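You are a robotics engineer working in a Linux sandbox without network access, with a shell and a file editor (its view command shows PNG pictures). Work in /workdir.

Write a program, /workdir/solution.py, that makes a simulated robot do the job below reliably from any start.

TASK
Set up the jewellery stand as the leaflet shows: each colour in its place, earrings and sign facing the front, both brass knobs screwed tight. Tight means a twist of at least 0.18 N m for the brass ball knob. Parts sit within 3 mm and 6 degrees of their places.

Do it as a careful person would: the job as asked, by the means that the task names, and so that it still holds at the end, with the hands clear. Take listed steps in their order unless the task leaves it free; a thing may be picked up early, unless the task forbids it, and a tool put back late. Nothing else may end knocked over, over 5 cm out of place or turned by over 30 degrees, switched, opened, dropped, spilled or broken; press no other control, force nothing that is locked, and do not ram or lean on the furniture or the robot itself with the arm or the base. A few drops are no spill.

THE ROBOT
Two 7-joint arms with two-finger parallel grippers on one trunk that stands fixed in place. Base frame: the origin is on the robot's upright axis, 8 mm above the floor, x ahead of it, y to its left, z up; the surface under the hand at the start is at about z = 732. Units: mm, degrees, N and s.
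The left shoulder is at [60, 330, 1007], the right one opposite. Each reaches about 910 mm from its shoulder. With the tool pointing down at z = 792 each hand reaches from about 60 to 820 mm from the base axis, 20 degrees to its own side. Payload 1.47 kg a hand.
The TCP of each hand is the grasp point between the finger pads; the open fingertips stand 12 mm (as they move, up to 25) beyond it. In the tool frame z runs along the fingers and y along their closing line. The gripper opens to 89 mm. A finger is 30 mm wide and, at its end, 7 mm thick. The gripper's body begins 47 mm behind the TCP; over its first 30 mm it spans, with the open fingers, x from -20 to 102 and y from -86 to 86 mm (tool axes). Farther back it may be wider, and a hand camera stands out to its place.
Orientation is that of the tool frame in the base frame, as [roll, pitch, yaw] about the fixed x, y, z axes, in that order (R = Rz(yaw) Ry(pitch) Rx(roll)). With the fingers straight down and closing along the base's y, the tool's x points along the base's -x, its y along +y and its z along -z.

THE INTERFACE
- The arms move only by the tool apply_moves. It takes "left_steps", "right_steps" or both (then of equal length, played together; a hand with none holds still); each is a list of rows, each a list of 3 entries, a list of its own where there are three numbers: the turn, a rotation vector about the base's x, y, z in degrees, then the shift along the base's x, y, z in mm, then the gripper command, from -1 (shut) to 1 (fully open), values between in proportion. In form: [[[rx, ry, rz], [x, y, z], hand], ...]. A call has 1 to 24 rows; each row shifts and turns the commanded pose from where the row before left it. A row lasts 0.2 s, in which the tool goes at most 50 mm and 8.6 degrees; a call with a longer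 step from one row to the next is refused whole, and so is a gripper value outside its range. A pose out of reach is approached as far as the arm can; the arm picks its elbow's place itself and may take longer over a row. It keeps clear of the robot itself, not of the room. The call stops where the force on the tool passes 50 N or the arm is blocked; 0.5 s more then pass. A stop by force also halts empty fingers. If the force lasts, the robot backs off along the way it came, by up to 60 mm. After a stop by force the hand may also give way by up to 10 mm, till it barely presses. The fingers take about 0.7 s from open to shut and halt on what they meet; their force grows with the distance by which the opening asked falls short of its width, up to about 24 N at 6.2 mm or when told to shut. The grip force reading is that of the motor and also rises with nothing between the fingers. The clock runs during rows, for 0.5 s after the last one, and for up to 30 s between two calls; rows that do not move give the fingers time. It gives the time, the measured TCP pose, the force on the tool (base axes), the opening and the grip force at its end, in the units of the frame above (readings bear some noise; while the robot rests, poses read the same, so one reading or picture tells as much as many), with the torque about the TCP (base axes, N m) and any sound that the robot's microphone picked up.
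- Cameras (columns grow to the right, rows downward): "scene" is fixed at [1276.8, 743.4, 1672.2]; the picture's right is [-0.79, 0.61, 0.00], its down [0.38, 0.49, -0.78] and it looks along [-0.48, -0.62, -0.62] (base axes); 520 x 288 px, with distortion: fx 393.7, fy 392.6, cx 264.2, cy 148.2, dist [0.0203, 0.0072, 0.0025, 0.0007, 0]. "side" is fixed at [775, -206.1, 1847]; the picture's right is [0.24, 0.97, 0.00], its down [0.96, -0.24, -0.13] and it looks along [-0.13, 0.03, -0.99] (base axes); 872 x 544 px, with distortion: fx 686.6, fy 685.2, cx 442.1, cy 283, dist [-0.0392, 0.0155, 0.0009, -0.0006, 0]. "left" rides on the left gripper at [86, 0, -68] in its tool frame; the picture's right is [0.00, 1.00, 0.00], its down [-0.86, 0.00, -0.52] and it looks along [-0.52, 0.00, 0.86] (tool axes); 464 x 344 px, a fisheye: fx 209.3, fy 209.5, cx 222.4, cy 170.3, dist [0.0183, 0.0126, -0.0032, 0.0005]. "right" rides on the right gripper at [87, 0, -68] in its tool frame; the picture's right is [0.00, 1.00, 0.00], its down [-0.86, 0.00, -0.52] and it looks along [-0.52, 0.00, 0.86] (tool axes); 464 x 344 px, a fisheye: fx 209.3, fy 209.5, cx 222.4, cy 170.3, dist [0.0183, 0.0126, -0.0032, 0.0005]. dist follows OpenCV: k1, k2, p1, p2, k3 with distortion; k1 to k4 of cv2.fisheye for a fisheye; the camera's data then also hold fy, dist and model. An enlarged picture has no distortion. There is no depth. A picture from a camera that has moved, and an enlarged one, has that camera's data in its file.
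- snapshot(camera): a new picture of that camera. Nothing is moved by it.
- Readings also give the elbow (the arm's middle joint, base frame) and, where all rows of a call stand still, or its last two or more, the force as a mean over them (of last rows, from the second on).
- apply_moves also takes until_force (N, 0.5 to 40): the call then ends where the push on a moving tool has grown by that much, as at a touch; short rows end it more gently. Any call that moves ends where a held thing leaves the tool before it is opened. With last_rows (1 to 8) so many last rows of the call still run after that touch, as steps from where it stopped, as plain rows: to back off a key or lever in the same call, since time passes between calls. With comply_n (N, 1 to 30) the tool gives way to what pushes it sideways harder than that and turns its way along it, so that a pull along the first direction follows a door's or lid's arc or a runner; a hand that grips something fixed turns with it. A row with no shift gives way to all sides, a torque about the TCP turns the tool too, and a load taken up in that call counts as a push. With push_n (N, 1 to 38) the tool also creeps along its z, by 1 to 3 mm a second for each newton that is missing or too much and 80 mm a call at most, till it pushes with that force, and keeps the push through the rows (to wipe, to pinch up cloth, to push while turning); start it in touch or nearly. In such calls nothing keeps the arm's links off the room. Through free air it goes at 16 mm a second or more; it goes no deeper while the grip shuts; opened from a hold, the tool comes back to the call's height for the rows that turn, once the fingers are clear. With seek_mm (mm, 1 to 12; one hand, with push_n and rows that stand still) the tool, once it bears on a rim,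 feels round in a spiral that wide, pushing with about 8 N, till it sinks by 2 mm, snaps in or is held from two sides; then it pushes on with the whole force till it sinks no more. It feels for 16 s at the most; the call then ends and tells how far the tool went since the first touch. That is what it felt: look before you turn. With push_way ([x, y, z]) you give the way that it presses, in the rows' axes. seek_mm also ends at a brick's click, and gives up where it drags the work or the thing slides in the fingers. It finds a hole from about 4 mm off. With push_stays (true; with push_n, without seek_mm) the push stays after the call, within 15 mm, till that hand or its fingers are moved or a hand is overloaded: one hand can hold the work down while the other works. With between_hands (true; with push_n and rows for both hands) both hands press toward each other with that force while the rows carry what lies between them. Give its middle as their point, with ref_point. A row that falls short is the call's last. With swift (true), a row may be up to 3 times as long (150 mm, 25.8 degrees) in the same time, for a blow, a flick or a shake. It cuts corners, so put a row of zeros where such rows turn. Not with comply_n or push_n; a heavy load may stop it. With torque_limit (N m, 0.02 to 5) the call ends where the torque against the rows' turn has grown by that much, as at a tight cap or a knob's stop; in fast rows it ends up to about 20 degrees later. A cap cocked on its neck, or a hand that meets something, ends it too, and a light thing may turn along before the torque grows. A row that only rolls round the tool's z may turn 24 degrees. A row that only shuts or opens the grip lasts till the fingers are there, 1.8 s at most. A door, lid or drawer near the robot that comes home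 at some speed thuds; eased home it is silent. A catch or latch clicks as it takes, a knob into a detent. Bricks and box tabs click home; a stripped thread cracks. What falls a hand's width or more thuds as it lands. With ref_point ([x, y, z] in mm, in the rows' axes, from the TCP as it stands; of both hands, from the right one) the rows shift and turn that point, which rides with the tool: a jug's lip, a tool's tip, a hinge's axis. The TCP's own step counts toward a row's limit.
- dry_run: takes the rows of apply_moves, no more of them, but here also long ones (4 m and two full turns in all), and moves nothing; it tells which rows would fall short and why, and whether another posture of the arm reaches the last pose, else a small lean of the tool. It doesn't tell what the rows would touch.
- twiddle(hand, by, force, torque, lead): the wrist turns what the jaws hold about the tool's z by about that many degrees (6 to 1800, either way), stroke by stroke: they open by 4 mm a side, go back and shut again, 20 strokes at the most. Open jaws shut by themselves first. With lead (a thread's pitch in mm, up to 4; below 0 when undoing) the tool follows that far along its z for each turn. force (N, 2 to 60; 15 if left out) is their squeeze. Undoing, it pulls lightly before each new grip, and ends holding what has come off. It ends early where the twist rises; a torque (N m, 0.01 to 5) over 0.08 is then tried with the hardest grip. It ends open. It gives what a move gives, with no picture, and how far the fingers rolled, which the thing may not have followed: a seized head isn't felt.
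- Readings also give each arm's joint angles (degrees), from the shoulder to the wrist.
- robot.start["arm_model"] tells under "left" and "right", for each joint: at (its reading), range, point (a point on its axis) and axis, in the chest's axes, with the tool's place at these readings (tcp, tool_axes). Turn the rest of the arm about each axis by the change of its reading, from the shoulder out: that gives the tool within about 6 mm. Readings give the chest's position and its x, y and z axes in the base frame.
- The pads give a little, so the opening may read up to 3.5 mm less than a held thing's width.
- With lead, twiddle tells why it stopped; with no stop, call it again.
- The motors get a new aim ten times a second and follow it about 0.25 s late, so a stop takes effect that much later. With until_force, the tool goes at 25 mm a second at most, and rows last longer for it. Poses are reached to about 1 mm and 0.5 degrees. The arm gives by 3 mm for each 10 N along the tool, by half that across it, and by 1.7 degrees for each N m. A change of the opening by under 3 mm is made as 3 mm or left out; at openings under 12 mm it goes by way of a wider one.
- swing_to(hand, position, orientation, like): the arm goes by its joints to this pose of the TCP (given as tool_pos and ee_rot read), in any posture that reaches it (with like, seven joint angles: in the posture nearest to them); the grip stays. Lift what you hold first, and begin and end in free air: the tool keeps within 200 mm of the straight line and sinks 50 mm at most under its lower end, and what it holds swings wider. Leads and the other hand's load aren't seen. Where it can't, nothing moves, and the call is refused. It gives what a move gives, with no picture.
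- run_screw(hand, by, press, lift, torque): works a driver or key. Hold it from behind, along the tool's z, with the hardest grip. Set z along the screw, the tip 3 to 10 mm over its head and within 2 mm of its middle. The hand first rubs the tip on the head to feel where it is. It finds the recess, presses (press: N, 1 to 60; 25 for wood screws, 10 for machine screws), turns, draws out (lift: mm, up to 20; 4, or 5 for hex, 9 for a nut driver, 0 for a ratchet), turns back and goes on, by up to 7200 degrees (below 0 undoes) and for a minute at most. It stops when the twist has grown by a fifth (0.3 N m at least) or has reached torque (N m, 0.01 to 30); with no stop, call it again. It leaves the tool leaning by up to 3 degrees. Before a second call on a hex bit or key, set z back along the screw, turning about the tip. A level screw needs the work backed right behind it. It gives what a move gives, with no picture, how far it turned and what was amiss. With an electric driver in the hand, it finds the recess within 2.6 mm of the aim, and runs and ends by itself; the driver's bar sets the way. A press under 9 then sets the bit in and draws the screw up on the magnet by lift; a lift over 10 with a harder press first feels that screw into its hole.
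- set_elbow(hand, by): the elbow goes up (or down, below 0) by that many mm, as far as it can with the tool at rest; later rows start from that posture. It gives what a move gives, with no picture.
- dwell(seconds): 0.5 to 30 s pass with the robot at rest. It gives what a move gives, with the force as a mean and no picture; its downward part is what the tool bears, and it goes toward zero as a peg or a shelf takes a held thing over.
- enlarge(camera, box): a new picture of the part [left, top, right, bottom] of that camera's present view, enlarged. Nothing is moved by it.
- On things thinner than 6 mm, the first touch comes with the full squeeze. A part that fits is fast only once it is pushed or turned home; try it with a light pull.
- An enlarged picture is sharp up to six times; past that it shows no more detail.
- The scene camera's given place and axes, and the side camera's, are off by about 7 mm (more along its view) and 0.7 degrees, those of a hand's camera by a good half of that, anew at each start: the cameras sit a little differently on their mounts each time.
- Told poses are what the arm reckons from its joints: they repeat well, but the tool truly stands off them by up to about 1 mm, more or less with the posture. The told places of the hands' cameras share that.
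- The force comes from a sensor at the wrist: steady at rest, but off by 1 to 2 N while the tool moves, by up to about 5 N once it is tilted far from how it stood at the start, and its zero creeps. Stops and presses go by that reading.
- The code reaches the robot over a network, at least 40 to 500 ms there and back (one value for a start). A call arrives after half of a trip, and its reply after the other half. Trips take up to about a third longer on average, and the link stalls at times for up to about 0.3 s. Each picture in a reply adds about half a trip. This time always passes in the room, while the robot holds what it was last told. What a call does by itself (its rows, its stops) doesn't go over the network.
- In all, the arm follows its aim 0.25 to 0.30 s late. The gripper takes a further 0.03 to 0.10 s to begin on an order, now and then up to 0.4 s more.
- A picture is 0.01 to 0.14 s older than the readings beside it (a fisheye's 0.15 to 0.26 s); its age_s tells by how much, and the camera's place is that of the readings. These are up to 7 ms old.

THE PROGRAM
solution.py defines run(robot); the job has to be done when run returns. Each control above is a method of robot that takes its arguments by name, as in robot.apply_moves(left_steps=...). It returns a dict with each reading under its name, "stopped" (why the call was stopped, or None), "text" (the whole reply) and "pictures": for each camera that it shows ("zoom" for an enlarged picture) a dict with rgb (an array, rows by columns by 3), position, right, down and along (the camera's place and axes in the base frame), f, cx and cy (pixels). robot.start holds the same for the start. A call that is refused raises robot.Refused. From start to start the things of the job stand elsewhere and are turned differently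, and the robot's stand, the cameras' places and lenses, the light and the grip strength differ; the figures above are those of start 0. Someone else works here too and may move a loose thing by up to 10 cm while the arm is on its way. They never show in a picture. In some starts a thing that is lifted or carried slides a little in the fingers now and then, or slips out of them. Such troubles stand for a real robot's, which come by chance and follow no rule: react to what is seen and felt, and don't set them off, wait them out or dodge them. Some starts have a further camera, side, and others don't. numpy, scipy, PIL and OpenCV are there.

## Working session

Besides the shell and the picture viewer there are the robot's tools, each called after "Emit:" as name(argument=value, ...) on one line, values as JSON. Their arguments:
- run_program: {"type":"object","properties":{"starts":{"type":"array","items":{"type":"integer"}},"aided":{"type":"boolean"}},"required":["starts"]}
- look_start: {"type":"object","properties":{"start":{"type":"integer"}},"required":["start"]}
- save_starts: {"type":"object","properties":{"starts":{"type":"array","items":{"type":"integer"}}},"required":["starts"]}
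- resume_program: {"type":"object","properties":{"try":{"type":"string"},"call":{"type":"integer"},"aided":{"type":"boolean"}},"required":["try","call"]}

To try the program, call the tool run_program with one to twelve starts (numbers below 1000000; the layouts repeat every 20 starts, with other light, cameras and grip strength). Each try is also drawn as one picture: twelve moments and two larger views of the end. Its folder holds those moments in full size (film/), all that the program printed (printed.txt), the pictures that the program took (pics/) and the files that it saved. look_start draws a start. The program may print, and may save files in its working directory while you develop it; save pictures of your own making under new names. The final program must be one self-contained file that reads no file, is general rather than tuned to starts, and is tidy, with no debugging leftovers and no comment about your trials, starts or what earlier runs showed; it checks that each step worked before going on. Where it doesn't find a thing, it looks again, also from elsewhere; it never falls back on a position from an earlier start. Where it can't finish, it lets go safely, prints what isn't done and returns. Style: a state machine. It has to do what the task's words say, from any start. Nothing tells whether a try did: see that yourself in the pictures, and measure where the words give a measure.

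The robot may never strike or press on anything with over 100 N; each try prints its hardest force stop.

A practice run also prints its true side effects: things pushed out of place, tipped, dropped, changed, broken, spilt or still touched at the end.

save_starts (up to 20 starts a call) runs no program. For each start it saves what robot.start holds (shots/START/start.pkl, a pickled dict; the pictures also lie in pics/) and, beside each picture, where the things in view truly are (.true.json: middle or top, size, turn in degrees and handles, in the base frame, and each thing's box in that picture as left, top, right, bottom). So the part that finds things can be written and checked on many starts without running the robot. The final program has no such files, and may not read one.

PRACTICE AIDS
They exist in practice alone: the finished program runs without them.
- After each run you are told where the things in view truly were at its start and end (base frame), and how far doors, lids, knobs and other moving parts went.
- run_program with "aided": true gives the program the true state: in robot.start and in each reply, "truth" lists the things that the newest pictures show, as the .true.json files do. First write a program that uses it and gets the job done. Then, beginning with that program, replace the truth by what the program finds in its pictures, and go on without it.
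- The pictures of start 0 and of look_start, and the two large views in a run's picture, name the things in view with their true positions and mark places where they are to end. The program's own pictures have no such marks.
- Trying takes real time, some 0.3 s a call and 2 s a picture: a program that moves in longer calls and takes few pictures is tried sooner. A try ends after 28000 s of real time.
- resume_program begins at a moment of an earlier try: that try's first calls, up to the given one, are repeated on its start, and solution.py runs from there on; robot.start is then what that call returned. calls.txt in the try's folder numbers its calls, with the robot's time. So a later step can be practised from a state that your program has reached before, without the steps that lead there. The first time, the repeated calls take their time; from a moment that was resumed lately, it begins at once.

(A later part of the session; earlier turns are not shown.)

```bash
cd /workdir; cat src/35_scene.py
```

```text
# ---------------------------------------------------------------------------
# The scene: where things are, and how they are found in pictures
# ---------------------------------------------------------------------------

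SURE, LIKELY, FAINT = 0.6, 0.45, 0.3


@dataclass(eq=False)
class Thing:
    kind: str
    colour: str
    pose: np.ndarray = None
    doubtful: bool = False  # Whether a plate has lain on its face, so that its top may have been mistaken.

    @property
    def shape(self):
        return SHAPES[self.kind]

    @property
    def middle(self):
        return apply(self.pose, self.shape.middle)

    def __str__(self):
        return f"{self.colour} {self.kind}"


def centred(shape, orientation, point):
    """The pose with that orientation that has the shape's middle at the point."""
    return shift(*(point - apply(orientation, shape.middle))) @ orientation


@functools.lru_cache(maxsize=None)
def attitudes(kind, leaning):
    """The orientations in which to look for a part: those in which it rests, or all that there are."""
    def round_trip(period, step):
        return np.linspace(0, period, max(1, round(period / step)), endpoint=False)

    if leaning:
        return [turn(yaw * Z) @ turn(tilt * Y) @ turn(spin * Z) for tilt in range(10, 180, 20)
                for yaw in round_trip(360, 20 / np.sin(np.radians(tilt))) for spin in round_trip(SYMMETRY[kind], 22)]
    step = np.clip(np.degrees(4 / SHAPES[kind].radius), 4, 20)
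    return [turn(yaw * Z) @ turn(tilt * Y) for tilt, period in RESTS[kind] for yaw in round_trip(period, step)]


class Scene:
    def __init__(self):
        self.table = NOMINAL_TABLE
        self.fixed = {kind: Thing(kind, "grey" if "tray" in kind else "cream") for kind in (*BOARDS, "leaflet")}
        self.plinth, self.leaflet = self.fixed["plinth"], self.fixed["leaflet"]
        self.boards = [self.fixed[kind] for kind in BOARDS]
        kinds = {"post": ["gold"] * 2, "bridge": ["walnut"], "knob": ["gold"] * 2, "cone": ["grey"] * 3,
                 **LEAFLET_COLOURS, "sign": ["black"]}
        self.parts = [Thing(kind, colour) for kind, colours in kinds.items() for colour in colours]

    def known(self, *but):
        return [t for t in (*self.fixed.values(), *self.parts) if t.pose is not None and t not in but]

    def solids(self, *but):
        return [(thing.shape, thing.pose) for thing in self.known(*but)]

    def without(self, *parts):
        scene = copy.copy(self)
        scene.parts = [part for part in self.parts if part not in parts]
        return scene

    @property
    def row(self):
        """The plinth's frame, turned round if need be so that its x points away from the robot."""
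        return self.plinth.pose @ turn(180 * Z * (self.plinth.pose[0, 0] < 0))

    def places(self, kind):
        """The poses in which the stand holds parts of a kind."""
        return [self.plinth.pose @ shift(*place) for place in PLACES[kind]]

    def is_built_in(self, part):
        return part.pose is not None and any(norm((place - part.pose)[:3, 3]) < 7 for place in self.places(part.kind))

    def borne(self, kind, place):
        """Whether the part that bears a place on the stand is there already."""
        return FITS[kind][0] == "plinth" or any(
            part.kind == FITS[kind][0] and self.is_built_in(part)
            and part.shape.distance(apply(inverse(part.pose), place[None, :3, 3]))[0] < 7 for part in self.parts)

    def tray_of(self, kind):
        return self.fixed["frame tray" if kind in ("post", "bridge", "knob", "cone") else "jewellery tray"]

    def tray_seats(self, kind):
        """The poses in which their tray holds parts of a kind."""
        return [self.tray_of(kind).pose @ shift(*place) for place in TRAY_SEATS.get(kind, ())]

    def seats(self, kind):
        """All the poses in which a tray or the stand can hold a part. A card also fits into the sign's slot."""
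        return self.tray_seats(kind) + self.places(kind) + self.places("sign") * (kind == "card")

    def seat_of(self, kind, pose):
        """The seat in which a part with this pose sits, or None."""
        foot = apply(pose, 2 * SHAPES[kind].middle * Z * (kind in SLOTTED and pose[2, 2] < 0))
        return next((seat for seat in self.seats(kind) if norm(seat[:3, 3] - foot) < 6), None)

    def ground(self, points):
        """The height of the table, tray or plinth under each point."""
        heights = np.full(len(points), self.table)
        for board in self.known(self.leaflet, *self.parts):
            local = apply(inverse(board.pose), points)
            for corners in board.shape.corners:
                over = ((local > corners.min(0)) & (local < corners.max(0)))[:, :2].all(1)
                heights[over] = board.pose[2, 3] + corners[:, 2].max()
        return heights

    def board_under(self, pose):
        return next((board for board in self.boards
                     if (np.abs(apply(inverse(board.pose), pose[:3, 3])) < board.shape.half_size)[:2].all()), None)

    def gap_below(self, shape, pose):
        points = apply(pose, np.vstack([shape.cloud, shape.points]))
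        return float((points[:, 2] - self.ground(points)).min())

    def landings(self, shape, orientation, picture, ray):
        """The poses along a line of sight in which a shape touches the table, a tray or the plinth."""
        lowest = self.table - apply(centred(shape, orientation, np.zeros(3)), shape.cloud)[:, 2].min()
        poses = [centred(shape, orientation, picture.at_height(ray, lowest + level))
                 for level in np.arange(0, PLINTH_TOP + 1, 2)]
        return [pose for pose in poses if abs(self.gap_below(shape, pose)) < 1.5] or poses[:1]

    def tidied(self, thing, pose):
        """The plainest of the poses that look the same: flat on the ground if nearly so, a round part's y level."""
        shape = thing.shape
        if thing.kind in ("ring", "bridge") and pose[2, 2] < 0:
            pose = pose @ turn(180 * Y, shape.middle)
        if tilt_of(pose) < 60 / shape.radius and thing.kind in STANDING:
            pose = turn(swing(pose[:3, 2], Z), apply(pose, shape.middle)) @ pose
        if thing.kind in SLOTTED and abs(pose[2, 0]) > 0.998:
            pose = turn(swing(pose[:3, 0], pose[2, 0] * Z), apply(pose, shape.middle)) @ pose
        seat = self.seat_of(thing.kind, pose)
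        if thing.kind == "post" and seat is not None and tilt_of(pose) < 6:  # Gripped askew, it would jam in its socket.
            pose = centred(shape, seat, apply(pose, shape.middle))
        height = self.gap_below(shape, pose) if seat is None else (pose - seat)[2, 3]
        if abs(height) < 2.4:
            pose = shift(z=-height) @ pose
        if SYMMETRY[thing.kind]:
            return pose
        board = min(self.boards, key=lambda b: b.shape.distance(apply(inverse(b.pose), pose[None, :3, 3]))[0])
        level = np.cross(Z, pose[:3, 2]) if tilt_of(pose) > 8 else board.pose[:3, 1]
        return pose @ turn((heading(level @ pose[:3, :3]) - 90) * Z)

    def rate(self, thing, pose, pictures):
        """How well the pictures bear out that a thing has this pose (0 to 1)."""
        solids, colour = self.solids(thing), thing.colour
        if colour == "grey" and pose[2, 3] > self.table + POST_SHOULDER:  # The bridge throws its colour on a cone.
            colour = "tinged"
        scores, weights = np.transpose([likeness(p, thing.shape, colour, pose, solids) for p in pictures])
        return float(scores @ weights / max(weights.sum(), 0.5))

    def overlaps(self, thing, pose):
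        points = apply(pose, thing.shape.middle + 0.8 * (thing.shape.points - thing.shape.middle))
        return any((shape.distance(apply(inverse(place), points)) < 0).mean() > 0.3
                   for shape, place in self.solids(thing, *self.boards))

    def find_fixed(self, thing, pictures, middle, reach, yaws):
        """Look for the plinth, a tray or the leaflet. Returns how well the best pose is borne out, and that pose."""
        shape, guesses = thing.shape, []
        middle = np.array([*middle[:2], self.table + shape.middle[2]])
        for picture in pictures:
            finder = Finder(picture, middle, reach + shape.radius, 4.0)
            slid = [(*finder.slide(shape, thing.colour, centred(shape, turn(yaw * Z), middle), reach), yaw)
                    for yaw in yaws]
            guesses += [centred(shape, turn(yaw * Z), picture.at_height(ray, middle[2]))
                        for _, ray, yaw in sorted(slid, key=lambda entry: -entry[0])[:2]]
        solids, rise = self.solids(thing), 20 if thing is self.plinth else 2
        poses = [fit(pictures, shape, guess, solids, 16, rise) for guess in guesses]
        if thing is self.plinth:
            poses += [pose @ turn(180 * Z) for pose in poses]

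        def support(pose):
            scores, counts = np.transpose([edge_support(p, shape, fit([p], shape, pose, solids, 4, 10, 1), solids)
                                           for p in pictures])
            return float(scores @ counts / max(counts.sum(), 120))

        return max(((support(pose), pose) for pose in poses), key=lambda entry: entry[0])

    def find_leaflet(self, pictures, reach):
        """Look for the leaflet, which stands between the robot and the plinth."""
        shape = self.leaflet.shape

        def support(pose, slack):
            scores, counts = np.transpose([edge_support(picture, shape, pose, [], slack) for picture in pictures])
            return float(scores @ counts / max(counts.sum(), 60))

        guesses = [self.row @ shift(x, y) @ turn(yaw * Z) for x in range(-230, -110, 20)
                   for y in both_ways(range(30, reach, 30)) for yaw in (-8, 0, 8)]
        guesses.sort(key=lambda pose: -support(pose, 8))
        poses = [fit(pictures, shape, guess, [], 16, 0.1) for guess in guesses[:8]]
        return max(((support(pose, 2), pose) for pose in poses), key=lambda entry: entry[0])

    def guesses(self, thing, picture, middle, reach, orientations, spots):
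        """Scores and rough poses of a loose part that a picture may show within reach mm of a point."""
        shape, found = thing.shape, []
        middle, near = np.array([*middle[:2], self.table + TRAY_TOP]), max(18.0, 0.8 * shape.radius)
        finder = Finder(picture, middle, reach + shape.radius, max(1.0, shape.radius / 60),
                        self.solids(thing, *self.boards))
        for pixel in finder.spots(thing.colour, near, spots):
            point = picture.at_height(finder.view.ray(pixel), middle[2] + 5)
            slid = [(*finder.slide(shape, thing.colour, centred(shape, o, point), near), o) for o in orientations]
            slid.sort(key=lambda entry: -entry[0])
            least = 0.8 * slid[0][0]
            for _ in range(3):
                found += slid[:1]
                slid = [entry for entry in slid if entry[0] > least and angle(entry[2][:3, 2], found[-1][2][:3, 2]) > 35]
        found.sort(key=lambda entry: -entry[0])
        distinct = [(score, ray, o) for rank, (score, ray, o) in enumerate(found)
                    if not any(angle(ray, other) < 0.7 and angle(o[:3, 2], p[:3, 2]) < 10 for _, other, p in found[:rank])]
        return [(score, pose) for score, ray, orientation in distinct[:8]
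                for pose in self.landings(shape, orientation, picture, ray)]

    def best_of(self, thing, poses, pictures):
        rated = [(self.rate(thing, pose, pictures), pose) for pose in poses if not self.overlaps(thing, pose)]
        return max(rated, key=lambda entry: entry[0], default=(0.0, None))

    def find_in(self, thing, pictures, seat):
        """Look for a part in a seat, in which it has some play. Returns the best rating and its pose."""
        guesses = [seat] + [shift(z=5) @ seat] * (thing.kind == "knob")
        if thing.kind in SLOTTED:
            guesses = [seat @ turn(lean * Y, 5 * Z) for lean in both_ways((2, 4, SLOT_PLAY, 1.5 * SLOT_PLAY))]
            guesses += [seat @ shift(0, 2 * side, 5.7) @ turn(12 * side * X) for side in (1, -1)]
        spin = 0.7 if thing.kind in SLOTTED else 3.0
        return self.best_of(thing, [fit(pictures, thing.shape, guess, self.solids(thing), near, 0.7, 1.5, spin)
                                    for guess in guesses for near in (1.6, 4)], pictures)

    def refind(self, thing, picture):
        """Rate a part where it was just seen, and correct its pose, though not along the line of sight."""
        spin, tilt = 3 if SYMMETRY[thing.kind] else 0.01, 0.3 if thing.kind in SLOTTED else 0.01
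        pose = fit([picture], thing.shape, thing.pose, self.solids(thing), 2.5, 0.01, tilt, spin)
        sight = unit(picture.eye - thing.middle)
        along = (apply(pose, thing.shape.middle) - thing.middle) @ sight
        return self.rate(thing, pose, [picture]), shift(*-along * sight[:2]) @ pose

    def find_seated(self, thing, pictures, middle, reach):
        """Look for a part in the seats near a point. Returns the best rating and its pose."""
        return max((self.find_in(thing, pictures, seat) for seat in self.seats(thing.kind)
                    if norm((seat[:3, 3] - middle)[:2]) < reach and not self.overlaps(thing, seat)),
                   key=lambda entry: entry[0], default=(0.0, None))

    def orient(self, plate, pictures, before):
        """Choose among the poses of a card or the sign that have the same outline."""
        def front_support(pose):
            marks = []
            for picture in pictures:
                sight = plate.shape, pose, self.solids(plate)
                inner = (np.abs(picture.outline(*sight)[0] - plate.shape.middle) < plate.shape.half_size - 2)[:, 1:].all(1)
                marks.extend(edge_matches(picture, *sight, 0.4)[0][inner])
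            return sum(marks) - 0.25 * len(marks)

        if self.rate(plate, plate.pose @ turn(180 * Z), pictures) > 1.12 * self.rate(plate, plate.pose, pictures):
            plate.pose = plate.pose @ turn(180 * Z)
        either_end = plate.pose, plate.pose @ turn(180 * X, plate.shape.middle)
        if plate.pose[2, 0] < -0.5:  # On its face: it has most likely toppled by the shorter way.
            plate.pose, plate.doubtful = min(either_end, key=lambda pose: norm(turn_between(before, pose))), True
        elif plate.doubtful:
            plate.pose = max(either_end, key=front_support)
            plate.doubtful = tilt_of(plate.pose) > 45

    def find_loose(self, thing, pictures, middle, reach, leaning=False):
        """Look for a part that rests, or leans on something, near a point. Returns the best rating and its pose."""
        spots, solids = 3 if leaning else 70 if thing.colour in ("grey", "black") else 8, self.solids(thing)
        guesses = [guess for picture in pictures
                   for guess in self.guesses(thing, picture, middle, reach, attitudes(thing.kind, leaning), spots)]
        guesses = [pose for _, pose in sorted(guesses, key=lambda entry: -entry[0])]
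        level = [fit(pictures, thing.shape, pose, solids, 2.5, 0.7, 1.0) for pose in guesses[:12] if not leaning]
        tilted = [fit(pictures, thing.shape, pose, solids, 4, 3.0, 12.0) for pose in guesses[:12 if leaning else 3]]
        return self.best_of(thing, level + tilted, pictures)

    def find(self, thing, pictures, middle, reach):
        """Look for a part within reach mm of a point, in the likelier poses first. Returns a rating and the pose."""
        best = self.find_seated(thing, pictures, middle, reach)
        for leaning, enough in ((False, LIKELY), (True, SURE)):
            if best[0] > enough:
                break
            score, pose = self.find_loose(thing, pictures, middle, reach, leaning)
            if score > best[0] + 0.04 * leaning:
                best = score, pose
        return best

    def room(self, shape, pose, *but, most=12.0):
        """The gap between a shape and the table and the things on it, measured up to most mm."""
        gap = min(most, apply(pose, shape.cloud)[:, 2].min() - self.table)
        for thing in self.known(*but):
            doubt = 4.0 * (thing is self.leaflet)
            if gap > -1:
                gap = gap_between((shape, pose), (thing.shape, thing.pose), gap + doubt) - doubt
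        return gap

    def in_the_way(self, part, poses):
        """The other parts that a part would touch in any of these poses, except those that it is built onto."""
        return [other for other in self.known(part, *self.fixed.values())
                if (other.kind == part.kind or not self.is_built_in(other))
                and any(gap_between((part.shape, pose), (other.shape, other.pose), 3) < 3 for pose in poses)]

    def overshadowed(self):
        """The low parts beside the plinth, which the finished frame would make hard to reach."""
        return [part for part in self.known(*self.fixed.values()) if not self.board_under(part.pose)
                and apply(part.pose, part.shape.cloud)[:, 2].max() < self.table + PLINTH_TOP + 1
                and gap_between((part.shape, part.pose), (self.plinth.shape, self.plinth.pose), 45) < 45]

    def room_for_balls(self, middles, radii, *but):
        """The same for each of several sets of balls."""
        points = middles.reshape(-1, 3)
        gaps = [points[:, 2] - self.table] + [
            thing.shape.distance(apply(inverse(thing.pose), points)) if thing.shape.radius > 50
            else norm(points - thing.middle) - thing.shape.radius for thing in self.known(*but)]
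        return (np.min(gaps, axis=0).reshape(middles.shape[:2]) - radii).min(1)

    def anchor(self, board, pictures, *but):
        """Measure a board afresh and shift what lies on it along. Returns that shift, or None if the board is gone."""
        solids, rise = self.solids(board), 1 if board is self.plinth else 0.01
        guess = shift(z=self.table - board.pose[2, 3]) @ board.pose
        if sum(len(picture.outline(board.shape, guess, solids)[0]) for picture in pictures) < 100:
            return np.eye(4)

        def supports(pose):
            return [edge_support(picture, board.shape, pose, solids)[0] for picture in pictures]

        pose = max((fit(pictures, board.shape, guess, solids, reach, rise, spin=2) for reach in (1.6, 6)),
                   key=lambda pose: sum(supports(pose)))
        if max(supports(pose)) < LIKELY:
            return None
        return self.shift_board(board, pose @ inverse(board.pose), *but)

    def shift_board(self, board, change, *but):
        load = [part for part in self.known(*self.fixed.values(), *but) if self.board_under(part.pose) is board]
        for thing in (board, *load):
            thing.pose = change @ thing.pose
        return change

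    def settle(self):
        """Put the plinth back on the table: the height at which a camera has seen it holds for that view alone."""
        self.shift_board(self.plinth, shift(z=self.table - self.plinth.pose[2, 3]))

    def true_place(self, kind, place, pictures):
        """A place on the stand, corrected for the play of the part that bears it."""
        bearer = FITS[kind][0]
        if bearer == "plinth":
            return place
        drawn = min(self.places(bearer), key=lambda pose: norm((pose - place)[:3, 3]))
        solids = self.solids(*(part for part in self.parts if part.kind == bearer))
        return fit(pictures, SHAPES[bearer], drawn, solids, 1.6, 0.01, spin=0.5) @ inverse(drawn) @ place

    def calibrate(self, cameras, views, finger_views):
        """Measure how the cameras sit on the hands and how far the arms disagree, together with the plinth's place."""
        def unpack(values):
            """The change of the plinth's pose, and for each camera those of its mount and its bias."""
            return shift(*values[:3]) @ turn(values[3] * Z, self.plinth.middle), {
                camera: (shift(*own[:3]) @ turn(own[3:6]), own[6:]) for camera, own in zip(cameras, values[4:].reshape(2, 9))}

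        def as_seen(view, values):
            """Where the plinth or the fingers would have to be to look the same without these changes."""
            change, of_cameras = unpack(values)
            (nudge, bias), eye = of_cameras[view.camera], view.pose
            pose = view.tool if view in finger_views else shift(*-bias) @ change @ self.plinth.pose
            return eye @ inverse(eye @ nudge) @ pose

        sights = [(view, self.plinth.shape, functools.partial(as_seen, view), self.solids(self.plinth)) for view in views]
        sights += [(view, finger_shape(view.opening), functools.partial(as_seen, view), None) for view in finger_views]
        for reach in (6, 1.6):
            change, of_cameras = unpack(adjust(sights, [10, 10, 10, 2, *np.repeat([4, 0.6, 1] * 2, 3)], reach))
            for camera, (nudge, bias) in of_cameras.items():
                camera.mount, camera.bias = camera.mount @ nudge, camera.bias + bias
            self.shift_board(self.plinth, change)
        self.table = self.plinth.pose[2, 3]
        for tray in self.boards[1:]:
            tray.pose[2, 3] = self.table
            tray.pose = fit(views, tray.shape, tray.pose, self.solids(tray), 10, 0.01)

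    def balance_colours(self, camera, pictures):
        """Take a camera's colour cast from the trays, which are plain grey."""
        grid, greys = list(itertools.product(range(-90, 91, 10), range(-120, 121, 10), [TRAY_TOP])), [[1, 1, 1]]
        for picture, tray in itertools.product(pictures, self.boards[1:]):
            points = apply(tray.pose, grid)
            seen = picture.free(points, self.solids(tray)) & (picture.camera is camera)
            greys.extend(np.maximum(sample(picture.rgb, picture.project(points)[None])[0, seen], 1))
        camera.gains = np.float32(np.median([grey[1] / np.array(grey) for grey in greys], axis=0))
```

```bash
cd /workdir; cat src/50_plan.py
```

```text
# ---------------------------------------------------------------------------
# Planning: which hand takes a part how, and where it is set down on the way
# ---------------------------------------------------------------------------

State = enum.Enum("State", "SURVEY CHOOSE LOCATE PLAN APPROACH PULL DRAG GRASP CARRY ALIGN SEAT SET_DOWN RELEASE "
                           "VERIFY NUDGE MOUNT SCREW TIGHTEN INSPECT RECOVER FINISH")

LEAST_ROOM = 0.9
HOVER = 45.0
RUN_UP = 9.0  # How far beside its slot a finger comes down to push a leaning plate.

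# How parts are pinched: the part's tilt as in RESTS, the height of the pinched spot along its z, the
# closing axis, the width, how far the fingers reach down past that spot, and a cost.
PINCHES = {
    "post": [(0, 74, Y, 14, 14, 0), (90, 58, Y, 14, 5.5, 1)],
    "bridge": [(0, 7, X, 42, 5.6, 0)],
    "knob": [(0, 8.5, Y, KNOB_WIDTH, 6, 0), (0, 22, Y, 16, 4.5, 3), (100, 6.3, Y, KNOB_WIDTH, 8, 1)],
    "cone": [(0, 16, Y, 25, 5.5, 0), (0, 32, Y, 14, 6, 5), (106, 14.5, Y, 25, 9, 1)],
    "ring": [(0, 5.5, Y, 23, 4.2, 0), (50, 4, Y, 23, 5, 1), (90, 4, Y, 23, 6, 1)],
    "card": [(0, 58, X, 2.4, 8, 0), (0, 61, X, 2.4, 5, 0.5),
             (-90, 48, Y, 50, 0.9, 12), (-90, 16, Y, 50, 0.9, 12), (-90, 32, X, 64, 0.9, 12),
             (90, 46, Y, 50, 3, 12), (90, 18, Y, 50, 3, 12), (90, 32, X, 64, 3, 12)],
    "pad": [(0, 12, Y, 39.6, 5.5, 0), (90, 8, Y, 39.6, 4, 1), (180, 6, Y, 39.6, 6, 1)],
    "sign": [(0, 42, Y, 58, 12, 0), (0, 44, X, 3, 10, 12),
             (-90, 40, Y, 58, 1.2, 12), (-90, 12, Y, 58, 1.2, 12), (-90, 26, X, 52, 1.2, 12),
             (90, 40, Y, 58, 1.2, 12), (90, 12, Y, 58, 1.2, 12), (90, 26, X, 52, 1.2, 12)],
}
# How far from the middle of the pads the pinched spot may be.
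ASIDES = {"bridge": (8, 16), "card": (8, 16), "pad": (9, 17, 24), "sign": (9, 18)}

# The tilts from which a part falls onto its base when it is let go.
RIGHTING = {"cone": (18, 28, 36), "knob": (15, 30), "ring": (15, 30, 45), "pad": (20, 40, 55)}


@dataclass(eq=False)
class Grasp:
    pose: np.ndarray
    width: float
    cost: float = 0.0
    plain: bool = False
    axial: bool = False


@dataclass(eq=False)
class Station:
    """A place for a part: the pose in which it comes to rest, and those in which it may be taken or let go."""

    pose: np.ndarray
    variants: list
    seat: bool = False
    goal: bool = False


@dataclass
class Reach:
    """A way to reach a station: which of its variants, as seen from its pose, and how far the fingers open."""

    cost: float
    station: Station
    variant: np.ndarray
    opening: float


@dataclass
class Move:
    """A hand's move with a part, which it grasps and carries, pulls from behind, or drags by its top."""

    hand: Hand
    grasp: Grasp
    pick: Reach
    put: Reach
    manner: State = State.GRASP
    doubt: float = 0.0

    @property
    def cost(self):
        return self.grasp.cost + self.pick.cost + self.put.cost + self.doubt

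    def resembles(self, other):
        """In how many respects two moves of one hand are alike: in their grasp, and in where they end."""
        alike = (norm(turn_between(self.grasp.pose, other.grasp.pose)) < 8,
                 norm((self.put.station.pose - other.put.station.pose)[:3, 3]) < 100)
        return sum(alike) * (self.hand is other.hand)


@functools.lru_cache(maxsize=None)
def grasps(kind):
    """The poses of the tool in a part's frame: at several leans, with the part at the pads' middle or sides."""
    result, leans = [], both_ways(range(7, 50, 6 if kind in ("card", "pad", "sign") else 10))
    for tilt, height, across, width, below, cost in PINCHES[kind]:
        sides, tip = (0, 180) if tilt or SYMMETRY[kind] >= 180 else (0,), finger_tip(width)
        pad = np.array(list(itertools.product(np.arange(-14.5, 15), [width / 2 - 0.6], tip - np.arange(0.5, 38))))
        for side, lean, aside in itertools.product(sides, leans, both_ways(ASIDES.get(kind, (5, 9.5)))):
            sine, cosine = np.sin(np.radians(lean)), np.cos(np.radians(lean))
            depth = (below - 12.7 * abs(sine) - aside * sine - 3 * (1 - cosine)) / cosine
            tool = pointing_down([0, 0, 0], heading(across) - 90 + side, lean) @ shift(-aside, 0, depth - tip)
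            tool = shift(z=height) @ turn(-tilt * Y) @ tool
            if SYMMETRY[kind]:
                area = (SHAPES[kind].distance(apply(tool, pad)) < 0).sum()
                firm, frailty = area > (24 if below > 3 else 2), 50 / max(area, 1) + 1.2 * abs(aside) / SHAPES[kind].radius
            else:
                firm, frailty = depth > (2.5 if tilt else 0.8), 0.06 * abs(aside) + 1.5 * max(0, 1 - depth * cosine / below)
            if firm and SHAPES[kind].distance(apply(tool, [CAMERA_PLACE]))[0] > 35:
                result.append(Grasp(tool, width, cost + frailty, not cost, not (lean or aside)))
    return result


@functools.lru_cache(maxsize=None)
def touches(kind, side):
    """The poses of the tool in a plate's frame in which a fingertip touches its top, at the front (1) or back (-1)."""
    (face, _, top), result = SHAPES[kind].corners[0].max(0), []
    for opening, azimuth, lean in itertools.product((20, 40), range(0, 360, 30), both_ways(range(7, 50, 7))):
        tool, corners = pointing_down([0, 0, 0], azimuth, lean), hand_shape(opening).corners[0]
        finger = np.linspace(corners[:, None], corners[None], 60).reshape(-1, 3)
        heights = apply(tool, finger)[:, 2]
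        tip = finger[heights < heights.min() + 5]
        inner, outer = sorted((apply(tool, tip * [1, sign, 1]) * [side, 1, 1] for sign in (1, -1)), key=lambda p: p[0, 0])
        for points in [inner] + [outer] * int(outer[:, 0].min() - inner[:, 0].max() > RUN_UP + 5):
            front = points[points[:, 0] < points[:, 0].min() + 0.1].mean(0)
            result += [Grasp(shift(side * (face - front[0]), y - front[1], top - heights.min() - 5) @ tool, opening,
                             (points is inner) + 2 * bool(azimuth % 90) + abs(y) / 20) for y in both_ways((10, 18))]
    return tuple(result)


class Planner:
    """Finds the next move of a part. It shuns moves like those that have failed before."""

    def __init__(self, scene, hands, part, failed=()):
        self.scene, self.hands, self.part, self.kind, self.failed = scene, hands, part, part.kind, failed
        self.source = self.station(part.pose, step=6, seat=scene.seat_of(part.kind, part.pose) is not None)
        self.fallen_plate = self.kind in SLOTTED and bool(tilt_of(part.pose) > 45)
        self.stray_plate = self.fallen_plate and (self.source.seat or self.off_tray(self.source) > 0)
        self.loose_card = self.kind == "card" and self.source.seat and not self.fallen_plate
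        if self.loose_card:  # Closing fingers can take the lean out of it.
            lean = np.degrees(np.arcsin(part.pose[2, 0]))
            self.source.variants = [(turn(share * lean * Y, 5 * Z), (1 - share) * abs(lean) / 3) for share in (1, 0.5, 0)]
        self.candidates = functools.lru_cache(maxsize=None)(self.within_reach)
        self.reach = functools.lru_cache(maxsize=None)(self.best_reach)

    def station(self, pose, cost=0.0, step=15, **flags):
        yaws = range(0, 360, SYMMETRY[self.kind] or step)
        if self.kind == "bridge":  # It is too long to be swung round in front of the leaflet.
            yaws = [180 * (pose[:3, 0] @ self.part.pose[:3, 0] < 0)]
        return Station(pose, [(turn(yaw * Z), cost) for yaw in yaws], **flags)

    def off_tray(self, station):
        """How far a station lies beyond the edge of the part's tray."""
        tray = self.scene.tray_of(self.kind)
        middle = apply(inverse(tray.pose) @ station.pose, self.part.shape.middle)
        return float(norm(np.maximum(np.abs(middle) - tray.shape.half_size, 0)[:2]))

    def righting(self, pose):
        """A station at which the part may also be let go tilted, to fall onto its base."""
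        station, base = self.station(pose), self.part.shape.corners[0]
        for yaw, tilt, spin in itertools.product(range(0, 360, SYMMETRY[self.kind] or 30), RIGHTING[self.kind],
                                                 range(0, 360, SYMMETRY[self.kind] or 360)):
            tilted = turn(yaw * Z) @ turn(tilt * Y, base[:, 2].min() / 2 * Z) @ turn(spin * Z)
            lift = base[:, 2].min() - apply(tilted, base if self.kind == "cone" else self.part.shape.cloud)[:, 2].min()
            station.variants += [(shift(z=lift + fall) @ tilted, (tilt / 25) ** 2 + fall / 3) for fall in (1, 4, 8)]
        return station

    def free_seats(self):
        """Stations at the empty seats in the part's tray and on the stand."""
        scene, kind, stations = self.scene, self.kind, []
        sockets = np.array([seat[:2, 3] for seat in scene.tray_seats("post")])
        for seat in scene.seats(kind):
            in_tray = scene.board_under(seat) is not scene.plinth
            usable = in_tray or (scene.borne(kind, seat) and kind not in ("bridge", "knob"))
            if usable and not scene.in_the_way(self.part, way_into(kind, seat)):
                wide = kind == "cone" and norm(sockets - seat[:2, 3]).min() < 1
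                cost = in_tray * (4 if kind == "card" else 1)
                stations.append(self.righting(seat) if wide else self.station(seat, cost, seat=True))
                if self.fallen_plate:
                    stations.append(self.station(seat @ turn(180 * Z), cost, seat=True))
        return stations

    def clear_spots(self):
        """Poses on the table, the trays and the plinth with level, bare ground all round."""
        scene, radius = self.scene, self.part.shape.radius + 3
        marks = np.vstack([apply(board.pose, np.vstack([board.shape.points, board.shape.skin])) for board in scene.boards])
        for x, y in itertools.product((-200, -160, -120, -72, -28, 18, 60), range(-560, 561, 40)):
            point = apply(scene.row, [x, y, 0])
            point[2] = scene.ground(point[None])[0]
            if norm((marks - point)[:, :2]).min() > radius and all(
                    thing.shape.distance(apply(inverse(thing.pose), point + np.outer([10, 50, 90], Z))).min() > radius + 18
                    for thing in scene.known(self.part, *scene.boards)):
                yield shift(*point) @ turn(heading(scene.row[:3, 0]) * Z)

    def nearest_first(self, stations, *ends):
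        return sorted(stations, key=lambda s: sum(norm((s.pose - end.pose)[:3, 3]) ** 1.2 for end in (self.source, *ends)))

    def standing_spots(self):
        """Stations on bare ground. For the bridge there is room only on its tray, or next to it."""
        if self.kind == "bridge":
            poses = (self.laid_level(self.scene.tray_of("bridge").pose @ shift(x, y, TRAY_TOP) @ turn(yaw * Z))
                     for x in range(-150, 0, 20) for y in (-25, 0, 25) for yaw in both_ways((10, 20)))
            return [self.station(pose) for pose in poses
                    if pose is not None and self.scene.room(self.part.shape, shift(z=9) @ pose, self.part) > 6]
        lying = tilt_of(self.source.pose) > 15 and self.kind in RIGHTING
        return [self.righting(pose) if lying else self.station(pose) for pose in self.clear_spots()]

    def lying_spots(self):
        """Stations at which the part lies on its side, pointing in various directions."""
        shape, spots = self.part.shape, self.nearest_first(map(self.station, self.clear_spots()))
        face_up = self.fallen_plate and self.source.pose[2, 0] > 0
        lying = centred(shape, turn(RESTS[self.kind][0 if face_up else 1][0] * Y), np.zeros(3))
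        lying = shift(z=-apply(lying, shape.cloud)[:, 2].min()) @ lying
        spots = [spot for spot in spots if not self.off_tray(spot)][::2] * self.fallen_plate + spots[:40:5]
        return [self.station(spot.pose @ turn(yaw * Z) @ lying) for spot in spots for yaw in range(0, 360, 45)]

    def within_reach(self, station, hand, usable=None):
        """For each grasp: the variants of a station that the arm can reach, with their costs, the cheapest first."""
        usable = usable or [grasp for grasp in grasps(self.kind)
                            if not (station.goal and self.kind == "knob" and grasp.width < KNOB_WIDTH)]
        variants, extras = map(np.array, zip(*station.variants))
        tools = station.pose @ variants[None] @ np.array([grasp.pose for grasp in usable])[:, None]
        leans = np.degrees(np.arccos(np.clip(-tools[..., 2, 2], -1, 1)))
        stretches = norm(tools[..., :3, 3] - 247 * tools[..., :3, 2] - hand.arm.shoulder)
        which = np.argwhere((leans < 62) & (stretches < LONGEST_STRETCH + 80) & (np.abs(tools[..., 2, 1]) < 0.55))
        result = {}
        if len(which):
            tools, leans = tools[tuple(which.T)], leans[tuple(which.T)]
            postures, strains = hand.arm.postures(tools, self.fallen_plate)
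            gaps = self.scene.room_for_balls(*hand.arm.balls(postures), self.part)
            costs = strains + (leans / 30) ** 2 + extras[which[:, 1]] + np.interp(gaps, [6, 12, 25], [12, 2.2, 0])
            if self.kind in (*SLOTTED, "pad", "bridge"):  # A low camera sees these, or their places, poorly.
                costs += 4 * np.maximum(-tools[:, 2, 0], 0)
            costs[gaps < 6] = np.inf
            for index in np.argsort(costs)[:np.isfinite(costs).sum()]:
                result.setdefault(usable[which[index, 0]], []).append((costs[index], variants[which[index, 1]]))
        return result

    def best_reach(self, station, hand, grasp, usable=None):
        """The cheapest way to reach a station with a grasp that leaves room for the hand, or None."""
        best, scene = None, self.scene if self.loose_card and station is self.source else self.scene.without(self.part)
        for cost, variant in self.candidates(station, hand, usable).get(grasp, []):
            if best and best.cost <= cost:
                break
            tool = station.pose @ variant @ grasp.pose
            for margin in (6, 10, 16):
                opening = max(13, round(grasp.width + margin))
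                if self.scene.room(hand_shape(opening), tool, self.part, most=2) < LEAST_ROOM:
                    break
                gap = min(scene.room(hand_shape(opening), shift(z=z) @ tool, most=7) for z in (4, 25, HOVER))
                if gap < LEAST_ROOM or hand.arm.postures(shift(z=HOVER) @ tool, self.fallen_plate)[1][0] == np.inf:
                    continue
                total = cost + (16 - margin) / 10 + 4 * (1 - gap / 7) ** 2
                if not best or total < best.cost:
                    best = Reach(total, station, variant, opening)
        return best

    def carry(self, source, target):
        """The cheapest single carry from one station to another, or None."""
        best, least = None, np.inf
        for hand in self.hands:
            picks = self.candidates(source, hand, None)
            puts = self.candidates(target, hand, None) if picks else {}
            bounds = [(g.cost + picks[g][0][0] + puts[g][0][0], g) for g in picks if g in puts]
            for bound, grasp in sorted(bounds, key=lambda entry: entry[0]):
                if least <= bound:
                    break
                pick = self.reach(source, hand, grasp)
                put = pick and self.reach(target, hand, grasp)
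                if put:
                    move = Move(hand, grasp, pick, put)
                    move.doubt = 2 * sum(map(move.resembles, self.failed))
                    if move.cost < least:
                        best, least = move, move.cost
        return best

    def can_be_taken(self):
        return any(self.reach(self.source, hand, grasp)
                   for hand in self.hands for grasp in self.candidates(self.source, hand, None))

    def cost_onward(self, station, onward):
        """What it costs to go on from a station by way of one of some (cost, station) pairs; infinite if it cannot."""
        rest = self.station(station.pose)
        moves = ((self.carry(rest, later), cost) for cost, later in onward)
        return min(itertools.islice((move.cost + cost for move, cost in moves if move), 2), default=np.inf)

    def first_carry(self, place):
        """The first carry of the shortest way to the part's place, or None."""
        source, goal, lying = self.source, self.station(place, seat=True, goal=True), tilt_of(self.source.pose) > 45
        if not self.can_be_taken():
            return None
        direct = self.carry(source, goal)
        if direct and direct.cost < 10:
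            return direct
        ways, onward = [(direct.cost - 6, direct)] if direct else [], []
        waypoints = [station for station in self.free_seats() if not np.allclose(station.pose, place)]
        waypoints += self.standing_spots() if self.kind in (*STANDING, "bridge") else []
        waypoints = [station for station in self.nearest_first(waypoints, goal)
                     if norm((station.pose - source.pose)[:3, 3]) > 10 or tilt_of(source.pose) > 15
                     or self.kind in SLOTTED and station.pose[:3, 0] @ source.pose[:3, 0] < 0]
        for station in waypoints * (1 + self.fallen_plate):  # A plate that stands again may have to go from slot to slot.
            cost = self.cost_onward(station, [(0, goal)] + onward * self.fallen_plate)
            if cost < np.inf:
                onward.append((cost + 6, station))
                ways += [(first.cost + cost, first) for first in [self.carry(source, station)] if first]
            if len(ways) >= 5 or (len(onward) >= 12 and lying and not self.fallen_plate):
                break
        if min((cost for cost, _ in ways), default=np.inf) > 20 + 25 * self.fallen_plate:
            for station in waypoints + (self.lying_spots() if lying else []):
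                first = self.carry(source, station)
                cost = self.cost_onward(station, onward if self.fallen_plate else onward[:6]) if first else np.inf
                if first and self.stray_plate and self.off_tray(station) < max(1, self.off_tray(source) - 60):
                    cost = min(cost, 200 + self.off_tray(station))
                ways += [(first.cost + cost, first)] if cost < np.inf else []
                if sum(cost < 200 for cost, _ in ways) >= 12:
                    break
        return min(ways, key=lambda way: way[0])[1] if ways else None

    def carry_aside(self, solids):
        """A carry that takes the part well away from some (shape, pose) pairs and from the plinth, or None."""
        plinth, moves = self.scene.plinth, []
        spots = self.lying_spots() * self.fallen_plate if self.kind in SLOTTED else self.standing_spots()
        for station in self.nearest_first(self.free_seats()) + self.nearest_first(spots):
            solid = self.part.shape, station.pose
            if gap_between(solid, (plinth.shape, plinth.pose), 65) >= 65 \
                    and all(gap_between(solid, other, 32) >= 32 for other in solids):
                moves += filter(None, [self.carry(self.source, station)])
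            if len(moves) >= 6:
                break
        return min(moves, key=lambda move: move.cost - 3 * move.put.station.seat, default=None)

    def put_down(self, hand, station):
        """A way to a station, or else to any free one, with the part as it now sits in the hand; or None."""
        grasp = Grasp(inverse(hand.grip), hand.width)
        others = self.free_seats() + (self.standing_spots() if self.kind in STANDING else [])
        return next(filter(None, (self.best_reach(one, hand, grasp, (grasp,))
                                  for one in [station, *self.nearest_first(others)])), None)

    def laid_level(self, pose):
        """The pose let down onto the ground, or None if the part might tip or catch on an edge there."""
        shape, steps = self.part.shape, np.linspace(-1, 1, 41)
        half = np.abs(pose[2, :3]) < 0.7
        grid = np.array(list(itertools.product(*[steps if level else [0] for level in half])))
        heights = self.scene.ground(apply(pose, shape.middle + grid * (shape.half_size + 4)))
        bearing = grid[heights == heights.max()][:, half]
        drop = apply(pose, shape.cloud)[:, 2].min() - heights.max()
        if drop < -2 or max(*bearing.min(0), *-bearing.max(0)) > -0.25:
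            return None
        return shift(z=-drop) @ pose

    def can_pass(self, hand, opening, tools, *but):
        postures, strains = hand.arm.postures(tools)
        return (strains.max() < np.inf and self.scene.room_for_balls(*hand.arm.balls(postures), *but).min() > 10
                and all(self.scene.room(hand_shape(opening), tool, *but) > 0 for tool in tools))

    def contacts(self, hand, opening, outward):
        """Poses of the tool with the fingertips behind the part, and then such with the fingertips on top of it."""
        part, fingers = self.part, hand_shape(opening)
        heights = apply(part.pose, part.shape.cloud)[:, 2]
        behind = [(0, min(8, np.ptp(heights) - 2))] * int(np.ptp(heights) > 7 and self.kind not in SLOTTED)
        twists = both_ways((25, 50, 80) if self.kind in SLOTTED else ())
        for (nearer, depth), twist in itertools.product(behind + [(0, 0), (12, 0)], twists):
            for lean in range(0, 60, 4):
                tool = pointing_down(part.middle, heading(outward) + twist, lean)
                tip = min(apply(tool, fingers.corners[0] * [1, 0, 1]), key=lambda corner: corner[2])
                tool = shift(*[*part.middle[:2], heights.max() - depth] - nearer * outward - tip) @ tool
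                while depth and gap_between((fingers, tool), (part.shape, part.pose), 2) < 2:
                    tool = shift(*outward) @ tool
                if self.can_pass(hand, opening, [shift(z=HOVER) @ tool, tool], part):
                    yield tool, State.PULL if depth else State.DRAG

    def slides(self, outward):
        """Motions that slide the part to level ground, the shortest first, with their bearings, costs and end poses."""
        part, bare, flat = self.part, self.scene.without(*self.scene.parts), self.part.pose
        pulls, bearings, yaws = range(18, 190, 12), [0], both_ways((10, 20))
        if self.kind in SLOTTED:
            pulls, bearings, yaws = (20, 35, 55, 80, 110, 150), range(0, 360, 30), both_ways((15, 30, 50))
            flat = turn(swing(flat[:3, 0], np.copysign(1, flat[2, 0]) * Z), part.middle) @ flat
            flat[2, 3] += apply(part.pose, part.shape.cloud)[:, 2].min() - apply(flat, part.shape.cloud)[:, 2].min()
        for pull, bearing, yaw in itertools.product(pulls, bearings, yaws):
            motion = shift(*apply(turn(bearing * Z), -pull * outward)) @ turn(yaw * Z, part.middle)
            end = self.laid_level(motion @ flat) if np.radians(abs(yaw)) * part.shape.radius < 0.6 * pull else None
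            if end is not None and all(bare.room(part.shape, shift(z=4) @ pose) > -1
                                       for pose in straight(part.pose, motion @ part.pose, 8)):
                yield motion, bearing, (pull + abs(yaw)) / 40, end

    def drag(self, place):
        """A move that slides the part to where it can be taken, or None."""
        scene, part, drags = self.scene, self.part, []
        if self.kind in ("knob", "cone") or (self.kind != "bridge" and (self.source.seat or self.fallen_plate and self.can_be_taken())):
            return None
        hand = min(self.hands, key=lambda one: norm(part.middle - one.arm.shoulder))
        outward = unit((part.middle - hand.arm.shoulder) * [1, 1, 0])
        if self.kind not in SLOTTED:
            axes = part.pose[:3, :1 if self.kind == "bridge" else 3].T * [1, 1, 0]
            outward = unit(max([*axes, *-axes], key=lambda axis: axis @ outward))
        opening = round(min(60, 0.8 * part.shape.radius))
        contacts = list(self.contacts(hand, opening, outward))
        for motion, bearing, cost, end in self.slides(outward) if contacts else ():
            blockers = scene.in_the_way(part, way_along(part.pose, end))
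            short = Planner(scene.without(part, *blockers), self.hands,
                            Thing(part.kind, part.colour, shift(*6 * outward * (not bearing)) @ end))
            onward = short.carry(short.source, short.station(place) if self.kind == "bridge" else short.source)
            for tool, manner in contacts if onward else ():
                if self.can_pass(hand, opening, straight(tool, motion @ tool, 15), part, *blockers):
                    cost += len(blockers) + onward.cost / 5 + 2 * (manner is State.DRAG)
                    drags.append(Move(hand, Grasp(inverse(part.pose) @ tool, opening), Reach(0, self.source, np.eye(4), opening),
                                      Reach(cost, self.station(end), inverse(end) @ motion @ part.pose, opening), manner))
                    break
            if len(drags) >= 10:
                break
        return min(drags, key=lambda move: move.cost, default=None)

    def poke(self, place, side):
        """The hand and the touch with which a plate at its place is best pushed from the front (1) or back (-1)."""
        station, best, least = self.station(place), None, np.inf
        options = [(touch.cost + ways[0][0], hand, touch) for hand in self.hands
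                   for touch, ways in self.within_reach(station, hand, touches(self.kind, side)).items()]
        for cost, hand, touch in sorted(options, key=lambda option: option[0]):
            if least <= cost:
                break
            tools = [place @ shift(side * x, 0, z) @ touch.pose for x in (RUN_UP, -3.5 - 1.5 * side) for z in (0, 20, HOVER)]
            gap = min(self.scene.room(hand_shape(touch.width), tool, self.part, most=6) for tool in tools)
            if gap > LEAST_ROOM and cost + 6 - gap < least and (hand.arm.postures(tools)[1] < np.inf).all():
                best, least = (hand, touch), cost + 6 - gap
        if not best:
            raise Setback(f"no hand has room to straighten the {self.part}")
        return best

    def stroke(self, place):
        """The hand and the run of its poses with which a knob at a place is screwed on fastest."""
        yaws, options = np.arange(0, -720, -7.5), []
        for hand, grasp in itertools.product(self.hands, [grasp for grasp in grasps(self.kind) if grasp.plain]):
            tools = [place @ turn(yaw * Z) @ grasp.pose for yaw in yaws[:48]]
            postures, strains = hand.arm.postures(tools)
            free = (strains < np.inf) & (self.scene.room_for_balls(*hand.arm.balls(postures), self.part) > 12)
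            for index in np.flatnonzero(free):
                free[index] = self.scene.room(hand_shape(grasp.width + 14), tools[index], self.part, most=1) > 0
            run = []
            for index, yaw in enumerate(yaws):
                smooth = abs(postures[index % 48, 6] - postures[index % 48 - 1, 6]) < 30
                run = (run * int(smooth) + [yaw]) * int(free[index % 48])
                options.append((len(run) * (1 + 2 * grasp.axial) - 4 * grasp.cost, hand, grasp, run))
        _, hand, grasp, run = max(options, key=lambda option: option[0])
        if len(run) < 4:
            raise Setback("no hand has room to turn the knob")
        return hand, [place @ turn(yaw * Z) @ grasp.pose for yaw in (run[::3] if grasp.axial else run)]


def way_into(kind, seat):
    """The poses through which a part comes down into a seat."""
    return [shift(z=z) @ seat for z in np.arange(0, FITS[kind][1] + 26, 12)]


def way_along(start, end):
    """The poses through which a part is dragged."""
    return straight(shift(z=(end - start)[2, 3]) @ start, end, 15)
```

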